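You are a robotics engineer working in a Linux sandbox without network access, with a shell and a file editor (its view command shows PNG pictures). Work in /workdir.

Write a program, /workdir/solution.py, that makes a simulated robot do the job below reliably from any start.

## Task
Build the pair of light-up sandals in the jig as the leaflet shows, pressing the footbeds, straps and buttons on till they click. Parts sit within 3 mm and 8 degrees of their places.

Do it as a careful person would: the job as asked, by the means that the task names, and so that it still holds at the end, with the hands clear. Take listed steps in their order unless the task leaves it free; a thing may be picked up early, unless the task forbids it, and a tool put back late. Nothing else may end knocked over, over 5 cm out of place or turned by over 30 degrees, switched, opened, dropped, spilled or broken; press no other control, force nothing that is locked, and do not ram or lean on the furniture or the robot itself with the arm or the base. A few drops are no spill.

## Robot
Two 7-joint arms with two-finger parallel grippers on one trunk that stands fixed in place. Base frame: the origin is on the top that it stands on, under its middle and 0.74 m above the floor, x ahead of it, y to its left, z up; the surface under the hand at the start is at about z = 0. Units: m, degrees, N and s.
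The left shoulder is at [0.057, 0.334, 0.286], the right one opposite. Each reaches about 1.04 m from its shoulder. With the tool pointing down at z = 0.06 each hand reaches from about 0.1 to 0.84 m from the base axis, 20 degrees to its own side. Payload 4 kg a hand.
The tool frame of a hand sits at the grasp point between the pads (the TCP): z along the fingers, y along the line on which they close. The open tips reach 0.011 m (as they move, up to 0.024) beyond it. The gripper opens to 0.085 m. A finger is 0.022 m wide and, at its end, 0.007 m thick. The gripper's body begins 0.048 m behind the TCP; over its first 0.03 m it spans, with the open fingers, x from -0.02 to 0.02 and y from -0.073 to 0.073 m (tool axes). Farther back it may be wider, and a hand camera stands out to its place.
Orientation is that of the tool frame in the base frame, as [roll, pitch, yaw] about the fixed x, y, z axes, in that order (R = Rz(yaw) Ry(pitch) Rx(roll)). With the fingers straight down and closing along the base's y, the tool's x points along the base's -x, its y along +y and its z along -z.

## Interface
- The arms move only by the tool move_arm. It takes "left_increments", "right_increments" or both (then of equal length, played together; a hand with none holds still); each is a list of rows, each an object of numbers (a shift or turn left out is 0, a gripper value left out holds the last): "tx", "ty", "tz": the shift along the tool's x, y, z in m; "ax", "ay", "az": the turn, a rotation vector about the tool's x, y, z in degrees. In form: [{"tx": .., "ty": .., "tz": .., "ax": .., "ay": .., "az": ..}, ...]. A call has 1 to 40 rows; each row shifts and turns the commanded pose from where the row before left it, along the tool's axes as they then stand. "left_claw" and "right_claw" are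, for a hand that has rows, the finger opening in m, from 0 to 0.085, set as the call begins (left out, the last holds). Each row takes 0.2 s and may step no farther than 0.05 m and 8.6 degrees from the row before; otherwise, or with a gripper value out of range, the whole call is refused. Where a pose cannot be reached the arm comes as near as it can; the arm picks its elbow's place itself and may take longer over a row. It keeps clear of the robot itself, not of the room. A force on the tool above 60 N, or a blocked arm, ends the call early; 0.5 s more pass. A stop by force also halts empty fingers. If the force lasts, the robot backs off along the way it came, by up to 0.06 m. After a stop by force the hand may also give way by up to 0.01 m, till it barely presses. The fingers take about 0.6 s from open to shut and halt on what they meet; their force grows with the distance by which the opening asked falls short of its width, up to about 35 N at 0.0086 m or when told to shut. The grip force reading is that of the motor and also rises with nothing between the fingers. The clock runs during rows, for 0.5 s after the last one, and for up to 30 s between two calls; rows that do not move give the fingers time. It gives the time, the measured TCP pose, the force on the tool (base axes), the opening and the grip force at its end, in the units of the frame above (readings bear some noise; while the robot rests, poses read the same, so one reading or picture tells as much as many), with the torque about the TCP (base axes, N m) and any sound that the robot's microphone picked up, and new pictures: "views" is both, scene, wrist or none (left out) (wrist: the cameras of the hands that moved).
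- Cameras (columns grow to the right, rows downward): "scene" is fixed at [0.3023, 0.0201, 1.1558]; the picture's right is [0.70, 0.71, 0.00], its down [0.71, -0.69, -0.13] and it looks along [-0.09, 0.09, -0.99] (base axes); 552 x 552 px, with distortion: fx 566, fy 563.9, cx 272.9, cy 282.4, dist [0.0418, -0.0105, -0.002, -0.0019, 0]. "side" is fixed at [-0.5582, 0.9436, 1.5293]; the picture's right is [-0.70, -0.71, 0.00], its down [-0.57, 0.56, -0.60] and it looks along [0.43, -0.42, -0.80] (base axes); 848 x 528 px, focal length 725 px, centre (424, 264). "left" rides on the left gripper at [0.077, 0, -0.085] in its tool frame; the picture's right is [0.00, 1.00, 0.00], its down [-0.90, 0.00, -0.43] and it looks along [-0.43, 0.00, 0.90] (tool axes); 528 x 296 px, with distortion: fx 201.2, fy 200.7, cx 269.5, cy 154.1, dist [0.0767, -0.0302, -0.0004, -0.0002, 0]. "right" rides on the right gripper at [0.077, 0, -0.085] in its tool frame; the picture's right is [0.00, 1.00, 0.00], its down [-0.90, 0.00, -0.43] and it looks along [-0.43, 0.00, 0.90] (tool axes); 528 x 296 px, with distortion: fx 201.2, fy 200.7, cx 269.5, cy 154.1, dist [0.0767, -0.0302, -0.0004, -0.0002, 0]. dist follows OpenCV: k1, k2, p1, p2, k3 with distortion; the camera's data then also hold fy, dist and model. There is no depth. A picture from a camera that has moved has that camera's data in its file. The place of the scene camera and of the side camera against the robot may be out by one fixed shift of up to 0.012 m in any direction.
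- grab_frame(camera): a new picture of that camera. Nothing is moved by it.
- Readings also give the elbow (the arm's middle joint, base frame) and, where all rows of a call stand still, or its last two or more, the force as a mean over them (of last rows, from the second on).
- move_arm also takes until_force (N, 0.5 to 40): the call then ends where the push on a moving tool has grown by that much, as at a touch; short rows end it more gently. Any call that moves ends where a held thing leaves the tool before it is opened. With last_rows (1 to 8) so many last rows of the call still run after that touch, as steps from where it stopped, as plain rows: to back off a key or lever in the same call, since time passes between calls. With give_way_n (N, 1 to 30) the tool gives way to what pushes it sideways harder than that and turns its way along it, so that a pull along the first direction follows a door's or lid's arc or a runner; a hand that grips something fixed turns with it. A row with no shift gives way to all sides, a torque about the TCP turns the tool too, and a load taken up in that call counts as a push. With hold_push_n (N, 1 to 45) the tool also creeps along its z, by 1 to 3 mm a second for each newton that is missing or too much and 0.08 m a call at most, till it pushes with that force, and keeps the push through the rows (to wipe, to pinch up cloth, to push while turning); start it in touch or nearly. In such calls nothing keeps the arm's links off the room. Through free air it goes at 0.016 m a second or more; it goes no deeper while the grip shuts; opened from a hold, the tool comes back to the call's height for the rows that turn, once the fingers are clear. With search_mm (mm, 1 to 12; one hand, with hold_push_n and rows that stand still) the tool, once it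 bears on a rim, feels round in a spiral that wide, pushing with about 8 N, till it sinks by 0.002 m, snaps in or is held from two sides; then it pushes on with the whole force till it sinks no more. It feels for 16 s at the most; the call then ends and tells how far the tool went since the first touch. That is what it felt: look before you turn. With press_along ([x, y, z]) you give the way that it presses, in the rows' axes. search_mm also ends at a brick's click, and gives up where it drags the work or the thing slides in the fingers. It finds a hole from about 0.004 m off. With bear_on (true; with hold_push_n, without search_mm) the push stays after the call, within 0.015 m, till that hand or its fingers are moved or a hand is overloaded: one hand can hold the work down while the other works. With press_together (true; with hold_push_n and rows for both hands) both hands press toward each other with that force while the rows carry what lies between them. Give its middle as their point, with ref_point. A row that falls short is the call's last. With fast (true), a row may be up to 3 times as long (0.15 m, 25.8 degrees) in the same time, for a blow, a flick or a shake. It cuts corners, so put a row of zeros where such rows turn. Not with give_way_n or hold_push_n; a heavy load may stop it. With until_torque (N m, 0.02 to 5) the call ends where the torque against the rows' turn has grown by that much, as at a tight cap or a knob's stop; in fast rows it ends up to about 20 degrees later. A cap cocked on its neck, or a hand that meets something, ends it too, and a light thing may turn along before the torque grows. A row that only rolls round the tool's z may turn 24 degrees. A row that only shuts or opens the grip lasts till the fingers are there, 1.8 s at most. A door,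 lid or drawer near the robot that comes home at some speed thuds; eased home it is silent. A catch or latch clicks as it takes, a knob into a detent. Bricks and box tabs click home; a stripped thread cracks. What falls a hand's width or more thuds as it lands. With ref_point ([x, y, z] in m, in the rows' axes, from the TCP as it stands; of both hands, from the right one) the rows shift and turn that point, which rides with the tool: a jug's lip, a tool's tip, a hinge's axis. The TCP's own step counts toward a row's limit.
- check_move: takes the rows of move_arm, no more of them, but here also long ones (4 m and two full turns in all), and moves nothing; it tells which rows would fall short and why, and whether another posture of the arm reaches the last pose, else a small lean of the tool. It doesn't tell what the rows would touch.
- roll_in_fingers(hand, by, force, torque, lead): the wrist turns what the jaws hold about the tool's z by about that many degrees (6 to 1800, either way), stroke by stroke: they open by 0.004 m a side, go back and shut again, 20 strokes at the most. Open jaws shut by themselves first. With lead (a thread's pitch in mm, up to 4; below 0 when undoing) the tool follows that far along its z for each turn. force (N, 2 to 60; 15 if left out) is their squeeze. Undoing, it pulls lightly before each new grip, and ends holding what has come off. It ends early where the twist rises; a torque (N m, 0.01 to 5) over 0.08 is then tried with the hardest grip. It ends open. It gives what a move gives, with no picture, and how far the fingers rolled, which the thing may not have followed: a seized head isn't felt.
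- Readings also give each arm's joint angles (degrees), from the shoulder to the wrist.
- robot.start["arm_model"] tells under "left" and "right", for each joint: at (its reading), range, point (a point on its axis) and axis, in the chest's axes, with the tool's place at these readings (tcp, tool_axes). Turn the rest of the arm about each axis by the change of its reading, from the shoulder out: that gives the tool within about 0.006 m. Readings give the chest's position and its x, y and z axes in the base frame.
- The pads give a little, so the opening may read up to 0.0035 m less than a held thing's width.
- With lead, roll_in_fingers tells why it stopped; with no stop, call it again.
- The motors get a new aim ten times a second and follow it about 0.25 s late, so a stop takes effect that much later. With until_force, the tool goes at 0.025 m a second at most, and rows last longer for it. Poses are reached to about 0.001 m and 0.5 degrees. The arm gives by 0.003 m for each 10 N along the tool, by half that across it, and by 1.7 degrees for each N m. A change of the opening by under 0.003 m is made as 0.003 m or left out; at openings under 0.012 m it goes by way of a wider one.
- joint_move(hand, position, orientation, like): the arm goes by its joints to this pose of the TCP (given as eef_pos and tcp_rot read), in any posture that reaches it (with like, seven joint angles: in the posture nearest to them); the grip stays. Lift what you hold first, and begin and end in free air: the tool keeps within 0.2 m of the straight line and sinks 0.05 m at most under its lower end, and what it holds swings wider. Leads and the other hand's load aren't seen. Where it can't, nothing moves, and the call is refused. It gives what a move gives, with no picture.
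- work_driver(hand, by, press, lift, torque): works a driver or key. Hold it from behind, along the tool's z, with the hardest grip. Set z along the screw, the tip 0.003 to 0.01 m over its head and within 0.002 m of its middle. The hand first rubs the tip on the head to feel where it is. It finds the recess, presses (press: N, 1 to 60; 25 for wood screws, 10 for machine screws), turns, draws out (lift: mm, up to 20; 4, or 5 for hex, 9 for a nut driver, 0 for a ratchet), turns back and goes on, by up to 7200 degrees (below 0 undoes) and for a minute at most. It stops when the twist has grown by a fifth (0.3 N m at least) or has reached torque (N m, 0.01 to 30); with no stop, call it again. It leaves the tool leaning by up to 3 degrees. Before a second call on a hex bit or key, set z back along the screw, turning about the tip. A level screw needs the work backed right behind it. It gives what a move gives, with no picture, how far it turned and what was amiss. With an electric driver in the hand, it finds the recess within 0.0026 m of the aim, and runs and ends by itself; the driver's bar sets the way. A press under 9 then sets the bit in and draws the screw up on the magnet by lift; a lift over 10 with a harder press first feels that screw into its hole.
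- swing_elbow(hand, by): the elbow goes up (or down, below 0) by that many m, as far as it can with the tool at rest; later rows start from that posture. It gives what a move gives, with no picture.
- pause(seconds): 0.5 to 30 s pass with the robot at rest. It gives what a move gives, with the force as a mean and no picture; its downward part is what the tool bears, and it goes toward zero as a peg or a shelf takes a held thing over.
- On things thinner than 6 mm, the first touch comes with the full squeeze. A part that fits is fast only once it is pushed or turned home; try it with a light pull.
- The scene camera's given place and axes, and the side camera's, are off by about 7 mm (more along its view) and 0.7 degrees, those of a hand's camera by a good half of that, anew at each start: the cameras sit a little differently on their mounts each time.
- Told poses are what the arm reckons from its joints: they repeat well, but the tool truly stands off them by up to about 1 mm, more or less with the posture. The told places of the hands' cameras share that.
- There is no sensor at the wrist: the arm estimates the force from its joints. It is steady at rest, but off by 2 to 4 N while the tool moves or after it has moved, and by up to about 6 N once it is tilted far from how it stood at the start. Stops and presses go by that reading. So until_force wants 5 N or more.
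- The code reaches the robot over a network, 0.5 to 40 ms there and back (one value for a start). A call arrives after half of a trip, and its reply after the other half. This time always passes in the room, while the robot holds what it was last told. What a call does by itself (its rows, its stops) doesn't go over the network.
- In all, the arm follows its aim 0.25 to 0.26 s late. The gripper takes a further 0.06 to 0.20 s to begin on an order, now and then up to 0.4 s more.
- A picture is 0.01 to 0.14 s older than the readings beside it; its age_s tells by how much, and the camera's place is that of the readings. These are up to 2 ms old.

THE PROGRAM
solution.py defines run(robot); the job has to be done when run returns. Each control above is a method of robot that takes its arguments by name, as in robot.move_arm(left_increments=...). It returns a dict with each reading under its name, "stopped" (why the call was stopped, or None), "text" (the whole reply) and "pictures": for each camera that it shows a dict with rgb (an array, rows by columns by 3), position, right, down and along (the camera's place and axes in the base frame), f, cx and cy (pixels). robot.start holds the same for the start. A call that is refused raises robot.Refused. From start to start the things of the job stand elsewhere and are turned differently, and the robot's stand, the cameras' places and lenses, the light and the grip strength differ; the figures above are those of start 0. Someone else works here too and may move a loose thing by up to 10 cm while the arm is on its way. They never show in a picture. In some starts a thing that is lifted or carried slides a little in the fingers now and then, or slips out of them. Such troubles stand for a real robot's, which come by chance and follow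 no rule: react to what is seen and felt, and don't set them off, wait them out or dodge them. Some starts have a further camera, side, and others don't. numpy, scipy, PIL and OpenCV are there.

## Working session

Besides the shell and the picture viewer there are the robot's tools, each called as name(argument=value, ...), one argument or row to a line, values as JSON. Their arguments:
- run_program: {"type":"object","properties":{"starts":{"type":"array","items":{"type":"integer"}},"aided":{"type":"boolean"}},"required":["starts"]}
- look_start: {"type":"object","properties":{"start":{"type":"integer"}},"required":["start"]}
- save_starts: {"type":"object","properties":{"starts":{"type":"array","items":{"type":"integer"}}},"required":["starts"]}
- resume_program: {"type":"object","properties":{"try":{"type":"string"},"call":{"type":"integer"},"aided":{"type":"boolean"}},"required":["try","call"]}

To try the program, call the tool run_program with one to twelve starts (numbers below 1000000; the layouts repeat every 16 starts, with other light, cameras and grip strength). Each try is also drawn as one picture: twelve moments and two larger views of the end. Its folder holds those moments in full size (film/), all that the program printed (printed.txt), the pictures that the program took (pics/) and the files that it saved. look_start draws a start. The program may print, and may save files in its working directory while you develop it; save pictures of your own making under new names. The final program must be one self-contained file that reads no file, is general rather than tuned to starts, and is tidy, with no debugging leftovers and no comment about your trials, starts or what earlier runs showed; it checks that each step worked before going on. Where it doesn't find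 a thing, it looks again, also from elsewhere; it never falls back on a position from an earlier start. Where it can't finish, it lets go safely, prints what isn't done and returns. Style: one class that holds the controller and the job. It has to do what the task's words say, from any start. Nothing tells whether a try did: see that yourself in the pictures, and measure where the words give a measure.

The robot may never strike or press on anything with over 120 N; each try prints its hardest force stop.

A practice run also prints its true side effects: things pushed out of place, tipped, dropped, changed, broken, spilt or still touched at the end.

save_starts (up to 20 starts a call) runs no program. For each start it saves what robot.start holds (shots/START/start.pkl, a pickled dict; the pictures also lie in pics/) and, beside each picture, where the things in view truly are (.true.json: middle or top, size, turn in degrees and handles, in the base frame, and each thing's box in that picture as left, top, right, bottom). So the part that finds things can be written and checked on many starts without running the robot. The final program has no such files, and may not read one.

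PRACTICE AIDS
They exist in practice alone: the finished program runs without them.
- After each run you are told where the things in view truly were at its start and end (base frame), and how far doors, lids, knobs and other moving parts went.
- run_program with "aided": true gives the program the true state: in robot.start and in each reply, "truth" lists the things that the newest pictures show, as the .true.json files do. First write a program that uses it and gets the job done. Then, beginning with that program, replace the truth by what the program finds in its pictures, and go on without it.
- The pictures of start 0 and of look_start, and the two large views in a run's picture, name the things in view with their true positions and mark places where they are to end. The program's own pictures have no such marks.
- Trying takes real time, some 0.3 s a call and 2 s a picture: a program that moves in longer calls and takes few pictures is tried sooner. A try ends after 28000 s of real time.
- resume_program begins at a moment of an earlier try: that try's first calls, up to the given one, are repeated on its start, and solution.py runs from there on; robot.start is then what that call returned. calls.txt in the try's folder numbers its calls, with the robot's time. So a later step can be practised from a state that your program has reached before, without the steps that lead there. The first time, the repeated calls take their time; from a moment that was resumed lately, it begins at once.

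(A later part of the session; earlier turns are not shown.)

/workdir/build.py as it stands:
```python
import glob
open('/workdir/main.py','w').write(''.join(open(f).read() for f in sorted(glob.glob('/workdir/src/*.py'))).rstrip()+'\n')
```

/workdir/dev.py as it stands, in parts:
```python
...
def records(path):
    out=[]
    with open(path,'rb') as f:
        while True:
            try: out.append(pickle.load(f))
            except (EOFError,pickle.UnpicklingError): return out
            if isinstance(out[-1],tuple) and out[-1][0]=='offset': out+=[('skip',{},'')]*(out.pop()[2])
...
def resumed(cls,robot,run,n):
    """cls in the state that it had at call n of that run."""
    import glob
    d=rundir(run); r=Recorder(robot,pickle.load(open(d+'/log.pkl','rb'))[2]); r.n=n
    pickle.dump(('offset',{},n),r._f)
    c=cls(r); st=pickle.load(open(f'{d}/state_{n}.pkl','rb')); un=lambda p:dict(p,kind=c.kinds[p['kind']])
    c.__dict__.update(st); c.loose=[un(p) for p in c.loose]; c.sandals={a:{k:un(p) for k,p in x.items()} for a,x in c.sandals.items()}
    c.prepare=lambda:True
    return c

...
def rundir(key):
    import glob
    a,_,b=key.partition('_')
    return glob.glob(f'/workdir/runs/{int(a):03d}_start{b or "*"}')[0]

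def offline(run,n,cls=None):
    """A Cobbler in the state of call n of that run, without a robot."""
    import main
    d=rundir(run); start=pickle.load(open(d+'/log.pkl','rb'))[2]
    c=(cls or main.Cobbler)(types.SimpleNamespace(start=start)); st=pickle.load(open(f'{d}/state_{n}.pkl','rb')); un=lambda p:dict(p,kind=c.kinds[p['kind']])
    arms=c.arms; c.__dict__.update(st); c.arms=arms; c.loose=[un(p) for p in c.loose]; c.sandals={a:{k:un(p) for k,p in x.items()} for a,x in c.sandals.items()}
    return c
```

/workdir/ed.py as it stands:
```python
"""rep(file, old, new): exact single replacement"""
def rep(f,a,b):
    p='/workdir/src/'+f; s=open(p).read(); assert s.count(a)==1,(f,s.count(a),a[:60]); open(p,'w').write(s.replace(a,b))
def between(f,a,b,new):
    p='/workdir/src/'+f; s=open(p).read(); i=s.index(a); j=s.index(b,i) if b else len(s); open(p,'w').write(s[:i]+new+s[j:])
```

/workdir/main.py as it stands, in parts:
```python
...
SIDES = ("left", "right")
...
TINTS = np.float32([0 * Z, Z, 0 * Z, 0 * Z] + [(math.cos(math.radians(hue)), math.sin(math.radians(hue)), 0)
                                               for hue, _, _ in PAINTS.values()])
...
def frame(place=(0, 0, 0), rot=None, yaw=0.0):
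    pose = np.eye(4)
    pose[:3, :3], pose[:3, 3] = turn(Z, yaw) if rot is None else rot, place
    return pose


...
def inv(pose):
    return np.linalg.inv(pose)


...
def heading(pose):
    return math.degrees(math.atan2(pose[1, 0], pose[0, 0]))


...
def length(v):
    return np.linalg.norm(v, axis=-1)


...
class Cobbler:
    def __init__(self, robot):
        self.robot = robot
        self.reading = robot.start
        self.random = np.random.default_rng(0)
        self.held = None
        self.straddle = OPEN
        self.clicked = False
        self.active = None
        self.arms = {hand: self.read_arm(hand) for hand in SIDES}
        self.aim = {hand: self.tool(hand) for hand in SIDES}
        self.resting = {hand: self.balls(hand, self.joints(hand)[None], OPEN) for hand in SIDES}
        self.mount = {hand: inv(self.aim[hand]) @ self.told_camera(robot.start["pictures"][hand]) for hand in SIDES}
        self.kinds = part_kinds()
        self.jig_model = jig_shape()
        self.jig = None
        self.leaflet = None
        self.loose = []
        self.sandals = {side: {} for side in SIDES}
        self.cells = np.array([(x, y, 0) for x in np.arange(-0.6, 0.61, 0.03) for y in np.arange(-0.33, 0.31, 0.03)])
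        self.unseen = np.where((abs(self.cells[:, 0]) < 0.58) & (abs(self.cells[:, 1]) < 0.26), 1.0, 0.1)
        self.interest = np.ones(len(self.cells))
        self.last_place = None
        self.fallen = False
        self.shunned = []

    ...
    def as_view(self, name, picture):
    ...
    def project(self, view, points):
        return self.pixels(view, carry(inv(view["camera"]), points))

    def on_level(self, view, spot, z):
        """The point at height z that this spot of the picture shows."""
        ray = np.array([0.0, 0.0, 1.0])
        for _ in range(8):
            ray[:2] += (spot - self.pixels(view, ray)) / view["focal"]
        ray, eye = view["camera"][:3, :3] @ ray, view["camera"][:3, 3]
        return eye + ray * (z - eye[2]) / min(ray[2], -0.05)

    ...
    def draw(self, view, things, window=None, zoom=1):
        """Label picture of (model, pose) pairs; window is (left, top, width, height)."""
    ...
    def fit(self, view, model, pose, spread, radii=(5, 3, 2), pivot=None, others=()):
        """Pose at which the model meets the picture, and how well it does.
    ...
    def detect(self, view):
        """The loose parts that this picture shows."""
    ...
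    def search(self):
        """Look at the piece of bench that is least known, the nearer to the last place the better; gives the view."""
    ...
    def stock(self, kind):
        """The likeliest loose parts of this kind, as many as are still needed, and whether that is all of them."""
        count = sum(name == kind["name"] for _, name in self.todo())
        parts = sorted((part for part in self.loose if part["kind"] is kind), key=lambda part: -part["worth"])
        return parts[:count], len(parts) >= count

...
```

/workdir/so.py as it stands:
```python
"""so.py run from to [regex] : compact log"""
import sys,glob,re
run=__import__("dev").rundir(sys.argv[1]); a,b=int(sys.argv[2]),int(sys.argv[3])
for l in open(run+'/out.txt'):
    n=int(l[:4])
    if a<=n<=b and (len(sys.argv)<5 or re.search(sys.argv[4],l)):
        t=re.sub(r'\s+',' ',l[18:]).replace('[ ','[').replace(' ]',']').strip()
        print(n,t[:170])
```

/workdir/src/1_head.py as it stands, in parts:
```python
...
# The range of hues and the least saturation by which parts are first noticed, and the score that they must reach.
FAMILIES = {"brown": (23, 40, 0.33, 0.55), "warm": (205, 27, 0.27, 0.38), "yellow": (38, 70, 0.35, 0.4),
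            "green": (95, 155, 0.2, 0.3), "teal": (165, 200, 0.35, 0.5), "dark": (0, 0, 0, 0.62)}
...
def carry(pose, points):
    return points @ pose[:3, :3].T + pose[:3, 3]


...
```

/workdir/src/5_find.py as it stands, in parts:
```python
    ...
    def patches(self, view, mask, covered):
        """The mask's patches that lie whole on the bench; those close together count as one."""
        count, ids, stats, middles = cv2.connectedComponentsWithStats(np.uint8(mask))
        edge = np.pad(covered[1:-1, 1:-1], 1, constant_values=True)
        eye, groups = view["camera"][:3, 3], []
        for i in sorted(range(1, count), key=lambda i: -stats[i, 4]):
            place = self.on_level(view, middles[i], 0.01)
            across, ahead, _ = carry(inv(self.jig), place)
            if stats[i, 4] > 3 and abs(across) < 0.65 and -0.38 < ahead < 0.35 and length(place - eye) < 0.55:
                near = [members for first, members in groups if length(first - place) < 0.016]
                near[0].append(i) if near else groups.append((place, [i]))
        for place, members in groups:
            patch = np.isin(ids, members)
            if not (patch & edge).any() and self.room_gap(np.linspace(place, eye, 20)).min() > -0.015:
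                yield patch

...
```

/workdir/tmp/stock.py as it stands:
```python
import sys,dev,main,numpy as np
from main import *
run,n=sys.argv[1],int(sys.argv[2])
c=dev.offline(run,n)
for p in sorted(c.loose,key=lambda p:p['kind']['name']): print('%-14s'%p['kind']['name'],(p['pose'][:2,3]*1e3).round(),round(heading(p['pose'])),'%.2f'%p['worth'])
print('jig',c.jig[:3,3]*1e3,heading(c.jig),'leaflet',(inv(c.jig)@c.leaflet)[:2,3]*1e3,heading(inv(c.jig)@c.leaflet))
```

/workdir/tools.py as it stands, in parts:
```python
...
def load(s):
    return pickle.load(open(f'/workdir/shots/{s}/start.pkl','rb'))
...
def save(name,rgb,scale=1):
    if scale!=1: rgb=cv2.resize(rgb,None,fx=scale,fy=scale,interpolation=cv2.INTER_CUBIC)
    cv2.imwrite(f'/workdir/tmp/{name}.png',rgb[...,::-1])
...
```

```bash
cd /workdir && cat tools.py | head -60; cat > tmp/dv.py <<'E'
"""dv.py RUN... : crops of drop pictures"""
import sys,pickle,cv2,numpy as np,dev,tools,os
from main import *
rows=[]
for key in sys.argv[1:]:
    d=dev.rundir(key)
    if not os.path.exists(d+'/drops.pkl'): continue
    L=dev.records(d+'/log.pkl')
    for k,D in enumerate(pickle.load(open(d+'/drops.pkl','rb'))):
        ims=[]
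        for n in D['calls']:
            rgb=L[n][2]['pictures'][L[n][1]['camera']]['rgb']; ims.append(np.ascontiguousarray(rgb[10:250,124:404]))
        while len(ims)<4: ims.append(0*ims[0])
        cv2.putText(ims[0],f"{key} {k} {D['name']} {D['lean']}",(3,14),0,0.45,(255,255,0))
        rows.append(np.hstack(ims))
for i in range(0,len(rows),5): tools.save('a%d'%(i//5),np.vstack(rows[i:i+5]))
print(len(rows))
E
./py tmp/dv.py 18_18 18_19 18_20 18_21 18_22 18_23 18_25
```

```text
import pickle, json, numpy as np, cv2, glob
def load(s):
    return pickle.load(open(f'/workdir/shots/{s}/start.pkl','rb'))
def truth(s):
    out=[]
    for f in sorted(glob.glob(f'/workdir/shots/{s}/pics/*.true.json')):
        for t in json.load(open(f))['things']:
            if not any(o['name']==t['name'] and np.allclose(o['centre'],t['centre']) for o in out): out.append(t)
    return out
def save(name,rgb,scale=1):
    if scale!=1: rgb=cv2.resize(rgb,None,fx=scale,fy=scale,interpolation=cv2.INTER_CUBIC)
    cv2.imwrite(f'/workdir/tmp/{name}.png',rgb[...,::-1])
def ray(p,uv):
    K=np.array([[p['f'],0,p['cx']],[0,p.get('fy',p['f']),p['cy']],[0,0,1.]])
    n=cv2.undistortPoints(np.array(uv,float).reshape(-1,1,2),K,np.array(p.get('dist',np.zeros(5)),float)).reshape(-1,2)
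    return n[:,:1]*p['right']+n[:,1:]*p['down']+p['along']
def onplane(p,uv,z=0):
    d=ray(p,uv); return p['position']+d*((z-p['position'][2])/d[:,2])[:,None]
def tri(obs):
    A=np.zeros((3,3));b=np.zeros(3)
    for p,uv in obs:
        d=ray(p,uv)[0];d/=np.linalg.norm(d);M=np.eye(3)-np.outer(d,d);A+=M;b+=M@p['position']
    return np.linalg.solve(A,b)
def project(p,X):
    d=np.asarray(X,float)-p['position']; z=d@p['along']; x=d@p['right']/z; y=d@p['down']/z
    k=p.get('dist',np.zeros(5)); r=x*x+y*y; g=1+k[0]*r+k[1]*r*r+k[4]*r**3
    u=x*g+2*k[2]*x*y+k[3]*(r+2*x*x); v=y*g+k[2]*(r+2*y*y)+2*k[3]*x*y
    bad=(z<=0)|(r>2.6)
    return np.where(bad[...,None],-1e4,np.stack([p['cx']+p['f']*u,p['cy']+p.get('fy',p['f'])*v],-1))
def rectify(p,x0,x1,y0,y1,res,z=0):
    xs=np.arange(x1,x0,-res);ys=np.arange(y1,y0,-res)
    X=np.stack(list(np.meshgrid(xs,ys,indexing='ij'))+[np.full((len(xs),len(ys)),z)],-1)
    uv=project(p,X).astype(np.float32)
    return cv2.remap(p['rgb'],uv[...,0],uv[...,1],cv2.INTER_LINEAR)
def crop(s,X,half,scale,size=None):
    c=project(s,np.array(X,float)); M=np.array([[scale,0,half*scale-c[0]*scale],[0,scale,half*scale-c[1]*scale]])
    return cv2.warpAffine(s['rgb'],M,(int(2*half*scale),)*2,flags=cv2.INTER_CUBIC)
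def grid(ims,n):
    ims=list(ims)+[np.zeros_like(ims[0])]*(-len(ims)%n)
    return np.vstack([np.hstack(ims[i:i+n]) for i in range(0,len(ims),n)])
21
```

View /workdir/tmp/a0.png

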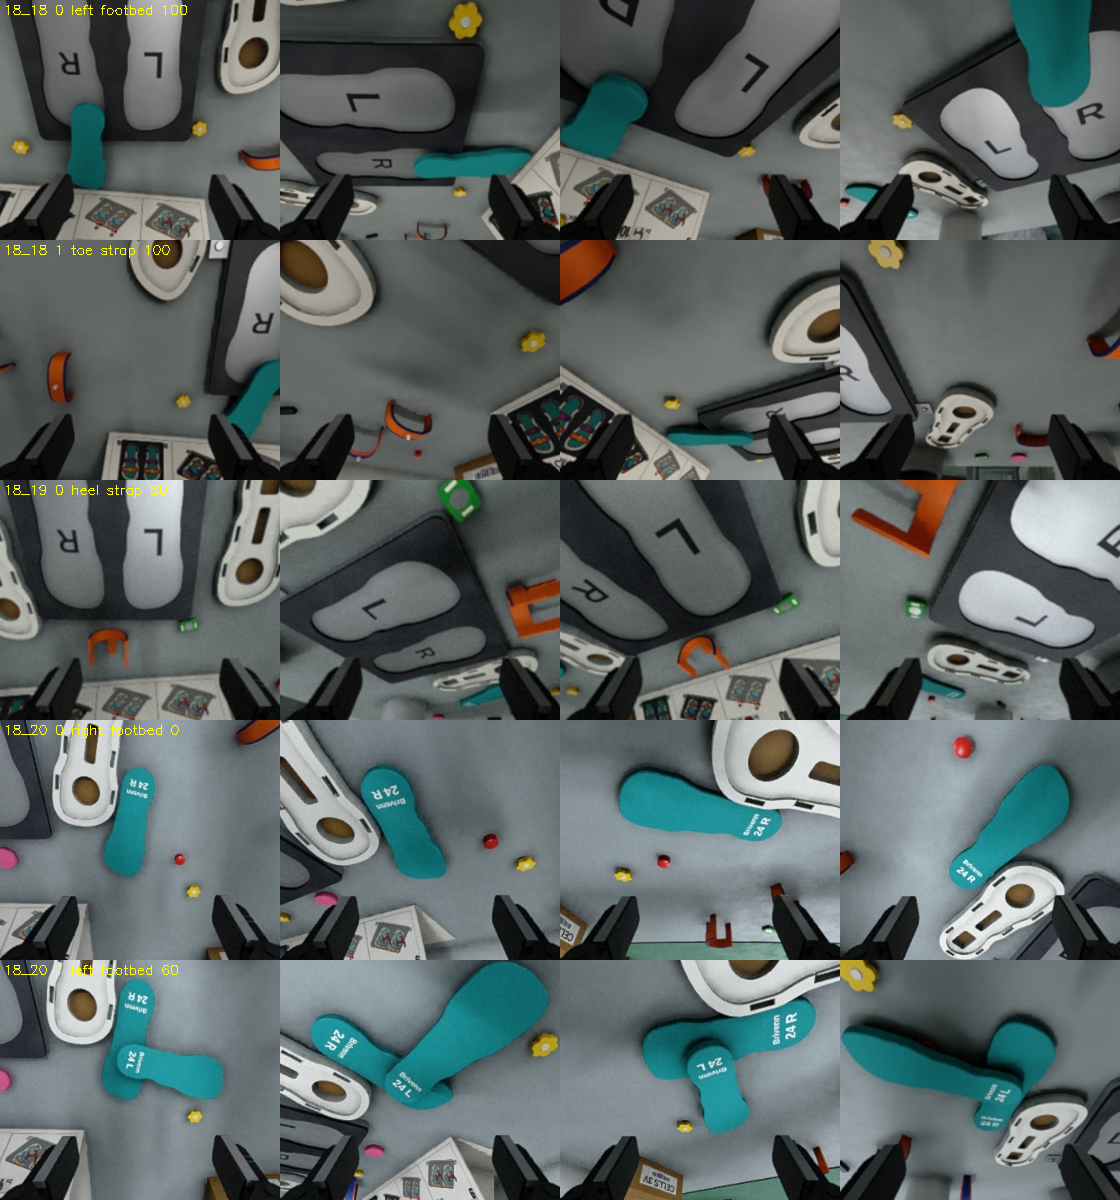

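View /workdir/tmp/a1.png

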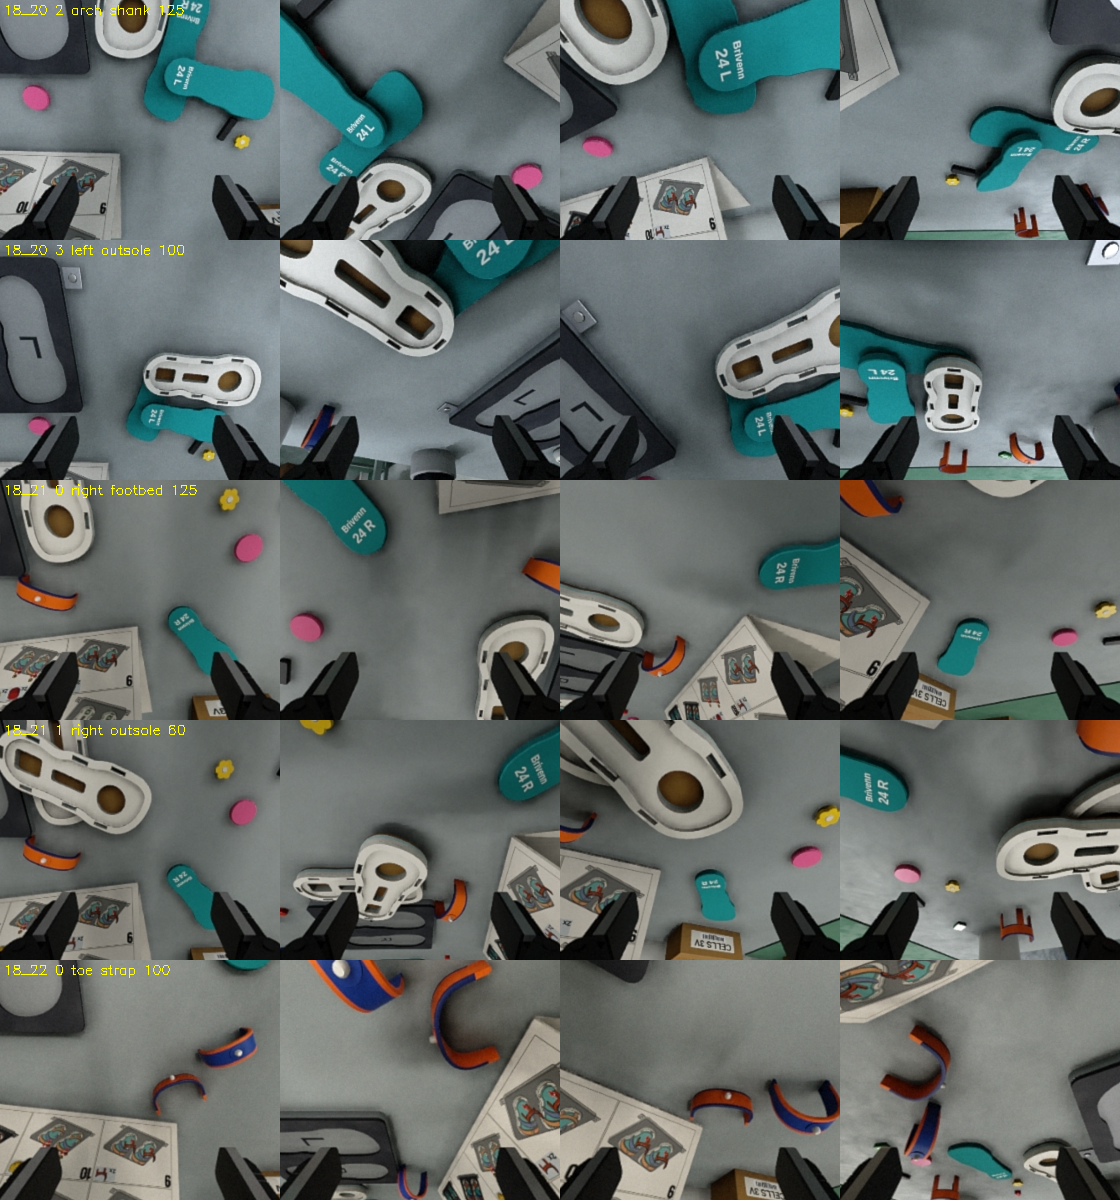

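View /workdir/tmp/a2.png

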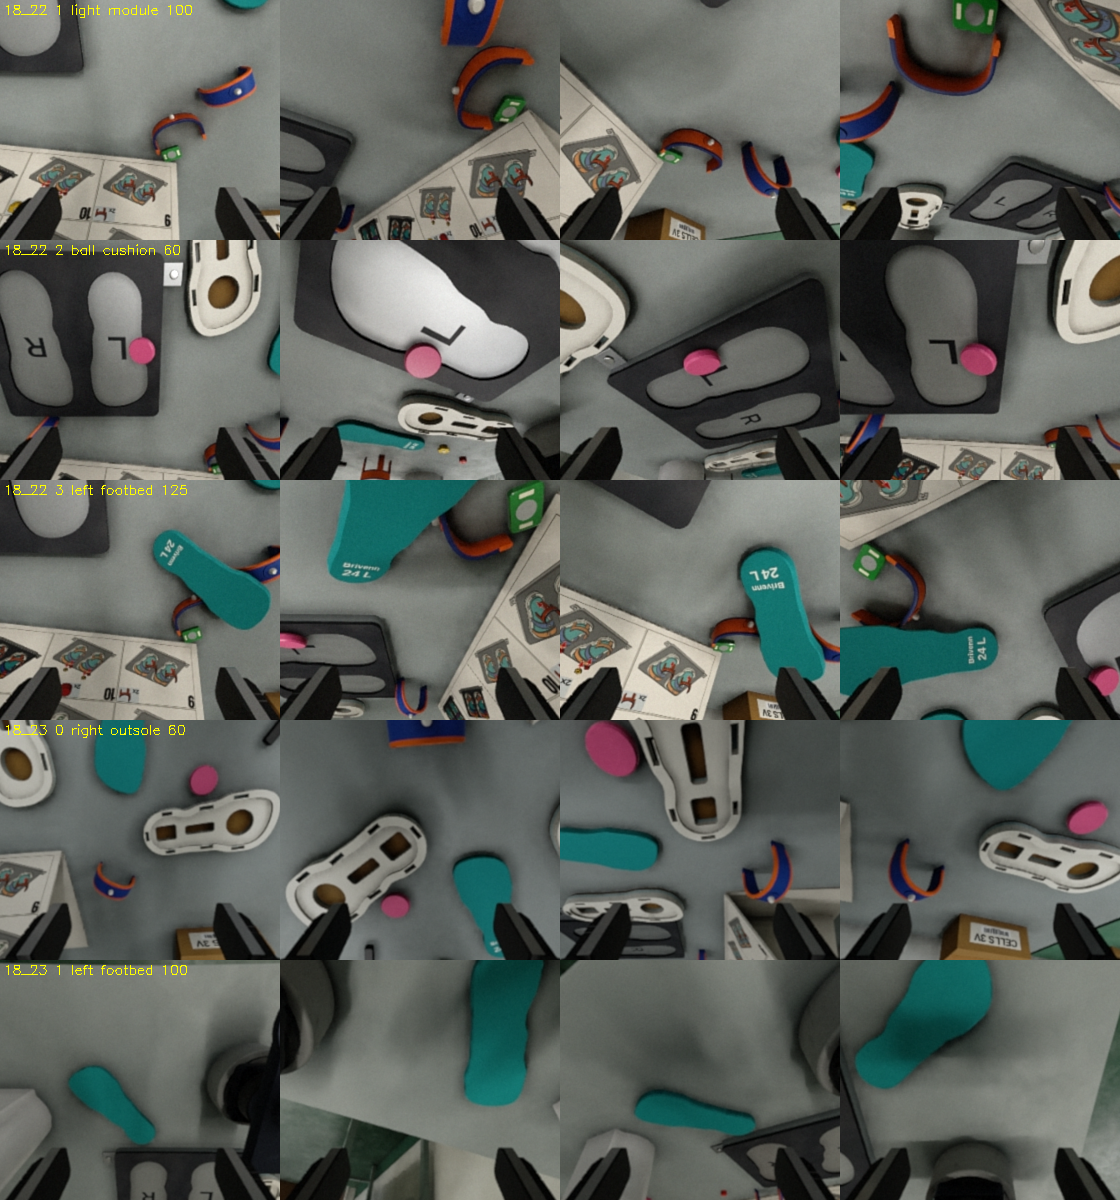

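View /workdir/tmp/a3.png

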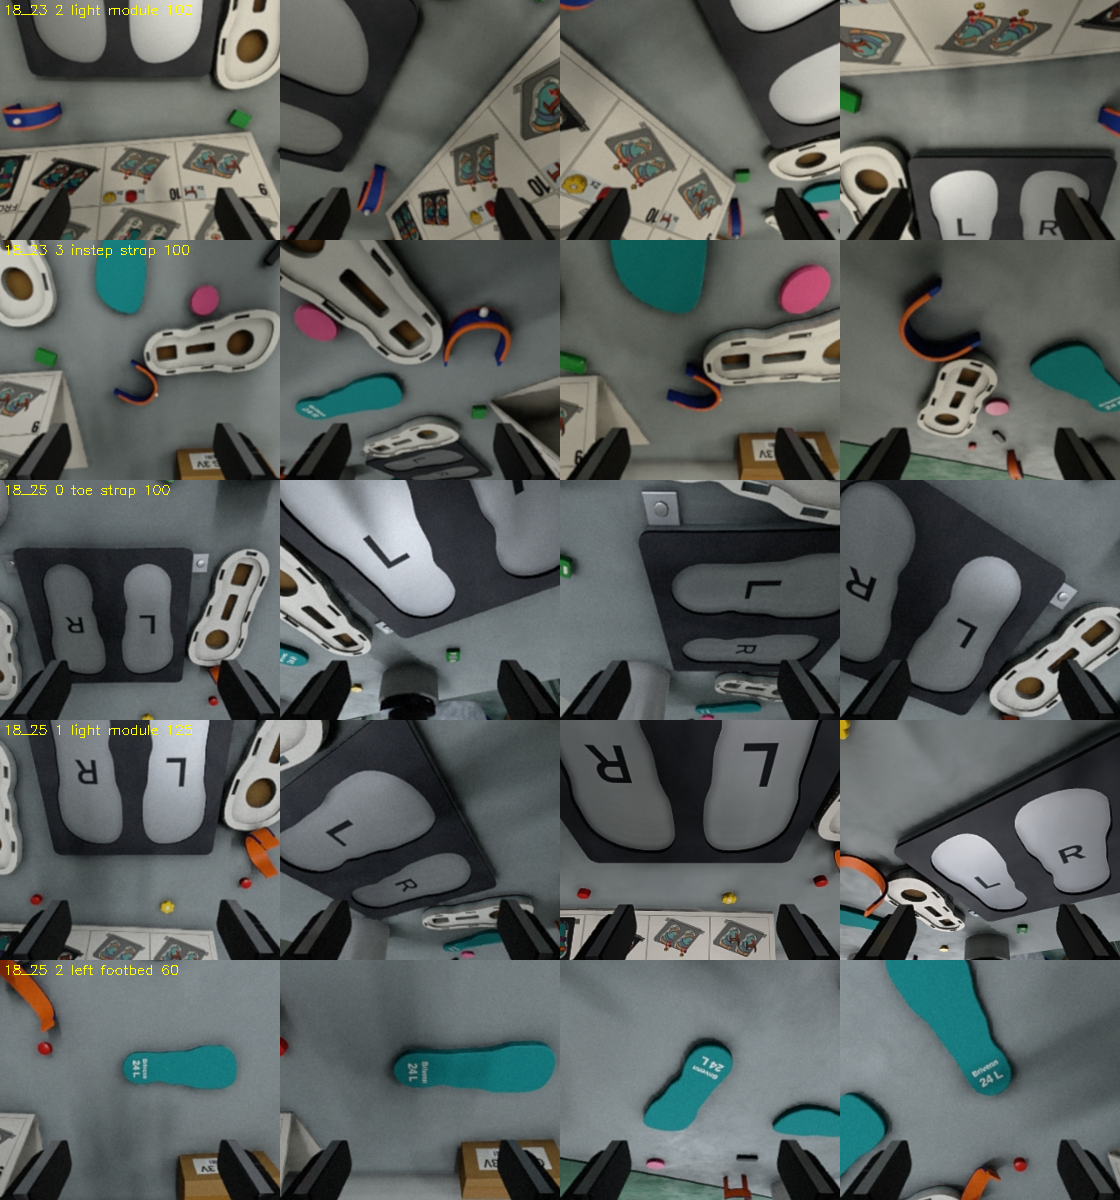

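```bash
cd /workdir && cat tmp/det.py; ./py tmp/stock.py 18_23 79; ./py tmp/stock.py 18_20 30;  python3 so.py 18_23 0 79 'travel|search' | tail -42
```

```text
"""det.py run state_n from to x y [family]: what detect makes of the place x,y in each grabbed picture"""
import sys,dev,main,numpy as np,cv2
from main import *
run,n,a,b=sys.argv[1],*map(int,sys.argv[2:5]); P=np.array([float(sys.argv[5]),float(sys.argv[6]),5])/1000
c=dev.offline(run,n); L=dev.records(dev.rundir(run)+'/log.pkl'); ims=[]
for i,(nm,kw,out) in enumerate(L):
    if isinstance(out,str): continue
    if 'left_eef_pos' in out: c.reading=out
    if nm=='grab_frame' and a<=i<=b and kw['camera'] in SIDES:
        v=c.as_view(kw['camera'],out['pictures'][kw['camera']]); at=c.project(v,P)
        if not (10<at[0]<518 and 10<at[1]<286): continue
        log=[]; rec=c.recognise
        def spy(view,kinds,tint,patch):
            r=list(rec(view,kinds,tint,patch)); m=c.on_level(view,middle_of(np.float32(patch)),0.005)
            if length((m-P)[:2])<0.04: log.append((int(patch.sum()),[(k['name'],round(s,2),round(heading(p))) for s,k,p in sorted(r,key=lambda t:-t[0])[:3]]))
            return r
        c.recognise=spy; parts=c.detect(v); del c.recognise
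        print(i,'at',at.round(),'dist %.2f'%length(v['camera'][:3,3]-P),log)
        ims.append(dev.overlay(c,v,c.bodies(parts),centre=P,half=(80,80),scale=2)); cv2.putText(ims[-1],str(i),(4,16),0,0.6,(255,255,0),1)
ims=ims[:12]
while len(ims)%4: ims.append(ims[0]*0)
cv2.imwrite('tmp/a.png',np.vstack([np.hstack(ims[i:i+4]) for i in range(0,len(ims),4)])[...,::-1])
arch shank     [ 139. -514.] 68 0.12
arch shank     [260. 371.] 56 0.08
ball cushion   [314. 293.] 0 0.56
ball cushion   [ 297. -512.] 0 0.50
flower button  [-19. 240.] 26 0.49
flower button  [ 168. -606.] 8 0.54
heel strap     [ 131. -455.] -19 0.25
instep strap   [446. 178.] 64 0.44
instep strap   [ 374. -193.] 93 0.43
left footbed   [ 254. -383.] -89 0.40
left outsole   [257.  72.] -88 0.61
light module   [ 390. -518.] 73 0.21
light module   [189. 297.] 139 0.26
right footbed  [249. 198.] -99 0.46
right outsole  [ 218. -277.] -90 0.60
round button   [284. 428.] 0 0.48
round button   [ 349. -297.] 0 0.53
toe strap      [ 311. -588.] 14 0.40
toe strap      [177. 441.] 138 0.27
jig [225.89 -80.35  -0.1 ] -90.13658433723946 leaflet [ 19.95 203.4 ] 3.999999999999999
arch shank     [166. 462.] 84 0.15
arch shank     [ 220. -425.] 78 0.10
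arch shank     [  96. -362.] 156 -0.16
ball cushion   [413.   1.] 0 0.55
ball cushion   [ 345. -539.] 0 0.49
flower button  [475. 289.] 29 0.49
flower button  [ 417. -113.] 20 0.48
heel strap     [348. 459.] 129 0.29
heel strap     [ 424. -330.] 127 0.48
instep strap   [ 79. 248.] 173 0.49
instep strap   [ 425. -181.] 109 0.44
left footbed   [ 295. -330.] -93 0.50
left outsole   [278. 146.] -105 0.64
light module   [233. 493.] 36 0.03
light module   [ 121. -418.] 167 0.30
right footbed  [251. 257.] -90 0.49
right outsole  [ 240. -223.] -95 0.63
round button   [416. 262.] 0 0.36
round button   [ 162. -571.] 0 0.46
toe strap      [238. 350.] 131 0.26
toe strap      [ 440. -462.] 145 0.32
jig [275.33 -30.13  -0.09] -89.98134088720998 leaflet [ 69.96 223.56] -2.0
27 > travel right [330.1 -330.1 450.] yaw 180 lean 0
30 > search
30 > travel left [47.4 191.59 195.52] yaw -120 lean 0
32 > search
32 > travel left [0.22 -203.77 188.41] yaw -30 lean 15
35 > search
35 > travel left [376.31 101.03 195.52] yaw -90 lean 0
37 > search
37 > travel left [438.77 399.15 195.52] yaw 180 lean 0
39 > search
39 > travel left [-28.2 456.3 188.41] yaw -30 lean 15
41 > search
41 > travel left [-15.19 99.35 195.52] yaw 30 lean 0
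44 > search
44 > travel left [-126.07 70.36 188.41] yaw 0 lean 15
47 > search
47 > travel left [-89.06 96.45 188.41] yaw -30 lean 15
49 > search
49 > travel right [-37.21 -409.85 188.41] yaw 0 lean 15
49 > travel left [304.8 444.01 450.] yaw -155 lean 0
55 > search
55 > travel right [404.3 -382.29 195.52] yaw 60 lean 0
58 > search
58 > travel right [424.05 -550.69 177.93] yaw 120 lean 25
60 > search
60 > travel right [209.9 -594.05 188.41] yaw -150 lean 15
63 > search
63 > travel left [255.43 459.58 195.52] yaw 0 lean 0
63 > travel right [330.1 -330.1 450.] yaw 180 lean 0
66 > search
66 > travel left [437.33 160.66 195.52] yaw -120 lean 0
68 > search
68 > travel left [330.29 -174.55 188.41] yaw -30 lean 15
70 > search
70 > travel left [115.69 -219.38 177.93] yaw 30 lean 25
72 > search
72 > travel right [466.82 -320.05 195.52] yaw -150 lean 0
72 > travel left [304.8 444.01 450.] yaw -155 lean 0
76 > search
76 > travel right [-85.63 -579.23 177.93] yaw 150 lean 25
79 > travel left [214.59 -277.23 135.33] yaw 0 lean 0
79 > travel right [330.1 -330.1 450.] yaw 180 lean 0
```

```bash
cd /workdir && ./py tmp/det.py 18_23 79 0 79 -43 95
```

```text
5 at [441. 232.] dist 0.43 []
13 at [447. 233.] dist 0.43 []
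30 at [336. 213.] dist 0.57 []
35 at [114. 274.] dist 0.44 []
44 at [261. 139.] dist 0.30 [(283, []), (164, [('ball cushion', np.float32(0.13), 0)]), (18, []), (17, []), (11, []), (12, [])]
47 at [250.  96.] dist 0.29 [(346, []), (13, []), (62, []), (15, []), (4, [])]
49 at [251. 127.] dist 0.29 [(206, []), (34, []), (68, []), (12, []), (4, []), (4, [])]
66 at [453. 269.] dist 0.59 []
```

View /workdir/tmp/a.png

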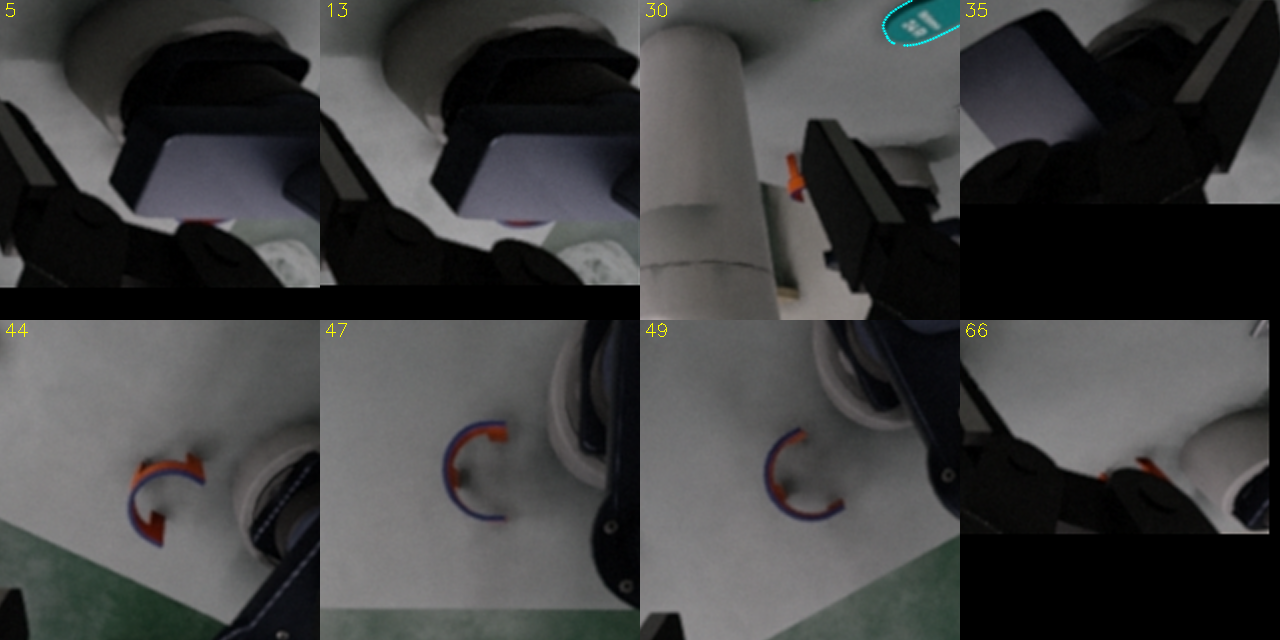

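```bash
cd /workdir && cat > tmp/bench.py <<'E'
import sys,dev,main,numpy as np,cv2,glob,re,collections,time
from main import *
from multiprocessing import Pool
def one(key):
    d=dev.rundir(key); n=min(int(re.search(r'(\d+)\.pkl',f)[1]) for f in glob.glob(d+'/state_*.pkl'))
    c=dev.offline(key,n); L=dev.records(d+'/log.pkl')[:n+1]; hit=collections.Counter(); bad=[]; 
    ref=[p for k in c.kinds.values() for p in c.stock(k)[0]]; seen=collections.Counter()
    for i,(nm,kw,out) in enumerate(L):
        if isinstance(out,str): continue
        if 'left_eef_pos' in out: c.reading=out
        if nm=='grab_frame' and kw['camera'] in SIDES:
            v=c.as_view(kw['camera'],out['pictures'][kw['camera']])
            for p in c.detect(v):
                m=[j for j,r in enumerate(ref) if r['kind'] is p['kind'] and length((r['pose']-p['pose'])[:3,3])<0.012]
                if m: hit[p['kind']['name'].split()[-2 if 'strap' in p['kind']['name'] or 'button' in p['kind']['name'] else -1]]+=1
                else: bad.append((key,i,p['kind']['name'],(p['pose'][:2,3]*1e3).round().tolist(),round(float(p['worth']),2)))
    return hit,bad
if __name__=='__main__':
    t=time.time(); R=Pool(2).map(one,sys.argv[1:] or ['18_%d'%i for i in range(18,26)])
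    print(sorted(sum((h for h,_ in R),collections.Counter()).items()), '%.0f s'%(time.time()-t))
    for _,b in R:
        for x in b: print(*x)
E
./py tmp/bench.py
```

```text
[('cushion', 45), ('flower', 69), ('footbed', 55), ('heel', 26), ('instep', 34), ('module', 44), ('outsole', 84), ('round', 61), ('shank', 47), ('toe', 34)] 91 s
18_18 31 arch shank [271.0, -457.0] -0.17
18_18 40 round button [395.0, 326.0] -0.05
18_19 15 right footbed [252.0, -357.0] 0.36
18_20 23 arch shank [88.0, 245.0] -0.14
18_20 26 arch shank [96.0, -362.0] -0.16
18_22 27 right footbed [247.0, -434.0] 0.38
18_24 14 right footbed [296.0, -211.0] 0.36
```

```bash
cd /workdir && cat > tmp/e.py <<'E'
from ed import *
rep('5_find.py','''        count, ids, stats, middles = cv2.connectedComponentsWithStats(np.uint8(mask))
        edge = np.pad(covered[1:-1, 1:-1], 1, constant_values=True)
        eye, groups = view["camera"][:3, 3], []
        for i in sorted(range(1, count), key=lambda i: -stats[i, 4]):
            place = self.on_level(view, middles[i], 0.01)
            across, ahead, _ = carry(inv(self.jig), place)
            if stats[i, 4] > 3 and abs(across) < 0.65 and -0.38 < ahead < 0.35 and length(place - eye) < 0.55:
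''','''        _, ids, _, middles = cv2.connectedComponentsWithStats(cv2.dilate(np.uint8(mask), np.ones((5, 5))))
        ids, edge = ids * mask, np.pad(covered[1:-1, 1:-1], 1, constant_values=True)
        eye, groups, areas = view["camera"][:3, 3], [], np.bincount(ids.ravel())
        for i in sorted(range(1, len(areas)), key=lambda i: -areas[i]):
            place = self.on_level(view, middles[i], 0.01)
            across, ahead, _ = carry(inv(self.jig), place)
            if areas[i] > 3 and abs(across) < 0.65 and -0.38 < ahead < 0.35 and length(place - eye) < 0.55:
''')
E
./py tmp/e.py; python3 build.py; ./py tmp/bench.py;  ./py tmp/det.py 18_23 79 40 50 -43 95
```

```text
[('cushion', 45), ('flower', 69), ('footbed', 55), ('heel', 29), ('instep', 34), ('module', 44), ('outsole', 84), ('round', 61), ('shank', 47), ('toe', 34)] 80 s
18_18 31 arch shank [271.0, -457.0] -0.17
18_18 40 round button [395.0, 326.0] -0.05
18_19 15 right footbed [252.0, -357.0] 0.36
18_20 23 arch shank [88.0, 245.0] -0.14
18_20 26 arch shank [96.0, -362.0] -0.17
18_22 27 right footbed [247.0, -434.0] 0.38
18_23 32 round button [204.0, 69.0] 0.03
18_24 14 right footbed [296.0, -211.0] 0.36
44 at [261. 139.] dist 0.30 [(283, []), (164, [('ball cushion', np.float32(0.13), 0)]), (18, []), (17, []), (16, []), (11, [])]
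47 at [250.  96.] dist 0.29 [(346, []), (13, []), (77, [('arch shank', np.float64(0.23), 86)]), (6, [])]
49 at [251. 127.] dist 0.29 [(243, [('heel strap', np.float64(0.23), 175), ('heel strap', np.float32(0.17), 168)]), (68, []), (22, []), (11, []), (5, [])]
```

```bash
cd /workdir && cat > tmp/m.py <<'E'
import dev,numpy as np,cv2,tools
from main import *
c=dev.offline('18_23',79); L=dev.records(dev.rundir('18_23')+'/log.pkl'); ims=[]
P=frame([-0.043,0.095,0],yaw=180)
for i,(nm,kw,out) in enumerate(L[:50]):
    if isinstance(out,str): continue
    if 'left_eef_pos' in out: c.reading=out
    if i in (44,47,49):
        v=c.as_view(kw['camera'],out['pictures'][kw['camera']]); u,w=c.project(v,P[:3,3]+[0,0,0.02]).astype(int)
        hue,s,val=np.moveaxis(cv2.cvtColor(v['rgb'],cv2.COLOR_RGB2HSV),2,0); s=s*val/(val+15)
        mask=((hue-205)%360<(27-205)%360)&(s>0.27)
        k=c.kinds['heel strap']
        best=max((c.fit(v,k['model'],P@frame(yaw=y),(5,5,0,0,0,15))[::-1] for y in range(0,360,15)),key=lambda t:t[0]); print(best[0],heading(best[1]),best[1][:3,3])
        lab=c.draw(v,[(k['model'],best[1])])
        cr=lambda im:cv2.resize(np.uint8(im[w-40:w+40,u-40:u+40]),None,fx=4,fy=4,interpolation=cv2.INTER_NEAREST)
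        ims.append(np.hstack([cr(v['rgb'].clip(0,255)),cr(np.dstack([mask*255]*3)),cr(np.dstack([(s*400).clip(0,255)]*3)),cr(TINTS[lab]*120+128)]))
tools.save('a',np.vstack(ims))
E
./py tmp/m.py
```

```text
0.38414634146341464 177.44112811433948 [-0.04  0.1  -0.  ]
0.3161764705882353 179.6949932091148 [-0.04  0.09 -0.  ]
0.06535947712418301 176.1030588568456 [-0.04  0.09 -0.  ]
```

View /workdir/tmp/a.png

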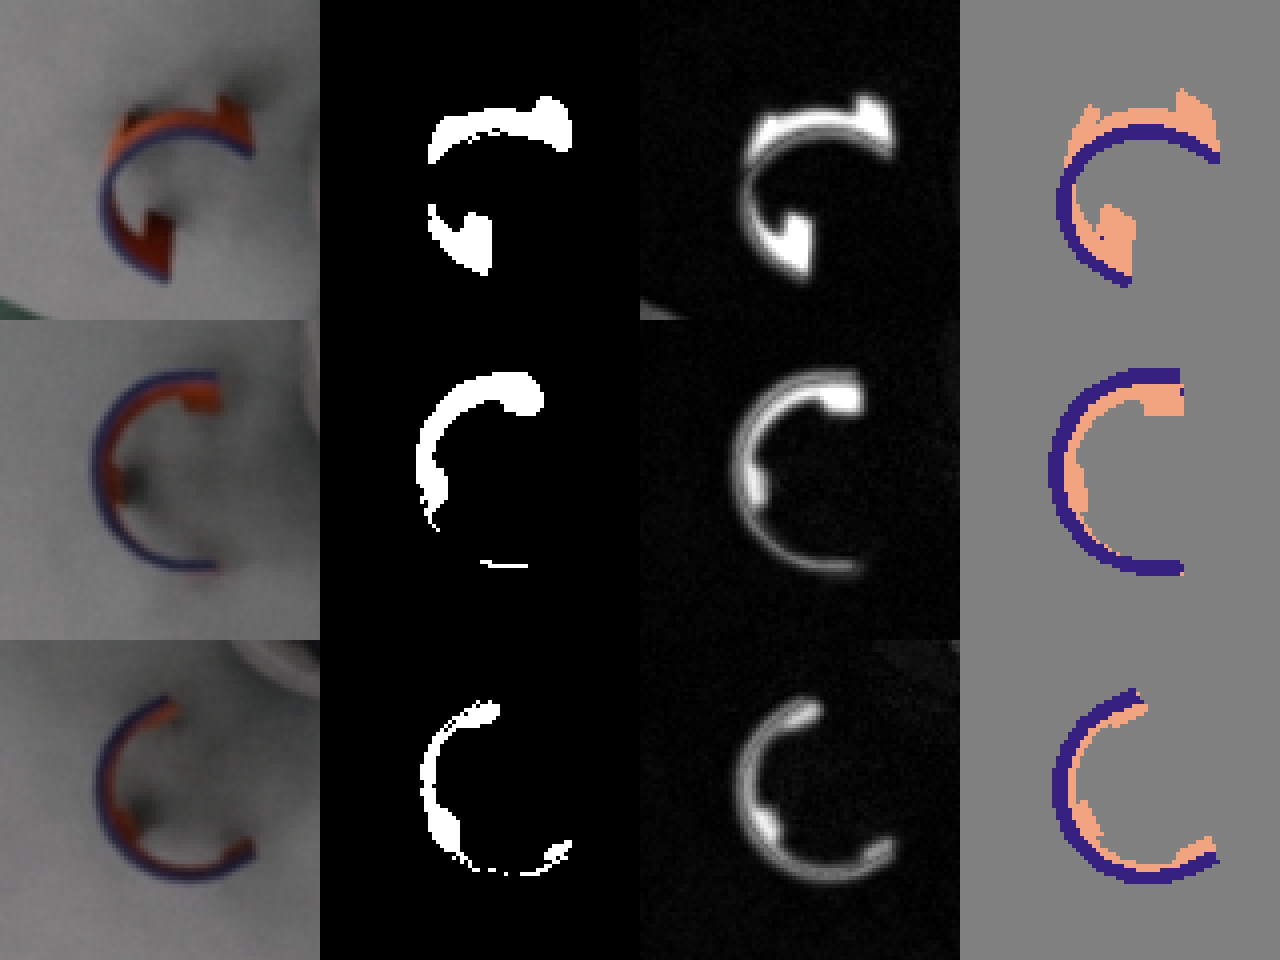

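```bash
cd /workdir && sed -i 's/"warm": (205, 27, 0.27, 0.38)/"warm": (205, 27, 0.18, 0.38)/' src/1_head.py; python3 build.py; ./py tmp/bench.py;  ./py tmp/det.py 18_23 79 40 50 -43 95
```

```text
[('cushion', 45), ('flower', 69), ('footbed', 55), ('heel', 32), ('instep', 34), ('module', 44), ('outsole', 84), ('round', 61), ('shank', 47), ('toe', 34)] 85 s
18_18 31 arch shank [271.0, -457.0] -0.17
18_18 40 round button [395.0, 326.0] -0.05
18_19 15 right footbed [252.0, -357.0] 0.36
18_20 23 arch shank [88.0, 245.0] -0.14
18_20 26 arch shank [96.0, -362.0] -0.17
18_22 27 right footbed [247.0, -434.0] 0.38
18_23 44 heel strap [-43.0, 95.0] 0.19
18_24 14 right footbed [296.0, -211.0] 0.36
44 at [261. 139.] dist 0.30 [(608, [('heel strap', np.float64(0.5), 177), ('heel strap', np.float64(0.49), 177)]), (10, []), (4, [])]
47 at [250.  96.] dist 0.29 [(487, []), (77, [('arch shank', np.float64(0.23), 86)]), (6, [])]
49 at [251. 127.] dist 0.29 [(414, [('heel strap', np.float32(0.26), 178), ('heel strap', np.float32(0.19), 168)]), (68, []), (22, []), (11, []), (5, [])]
```

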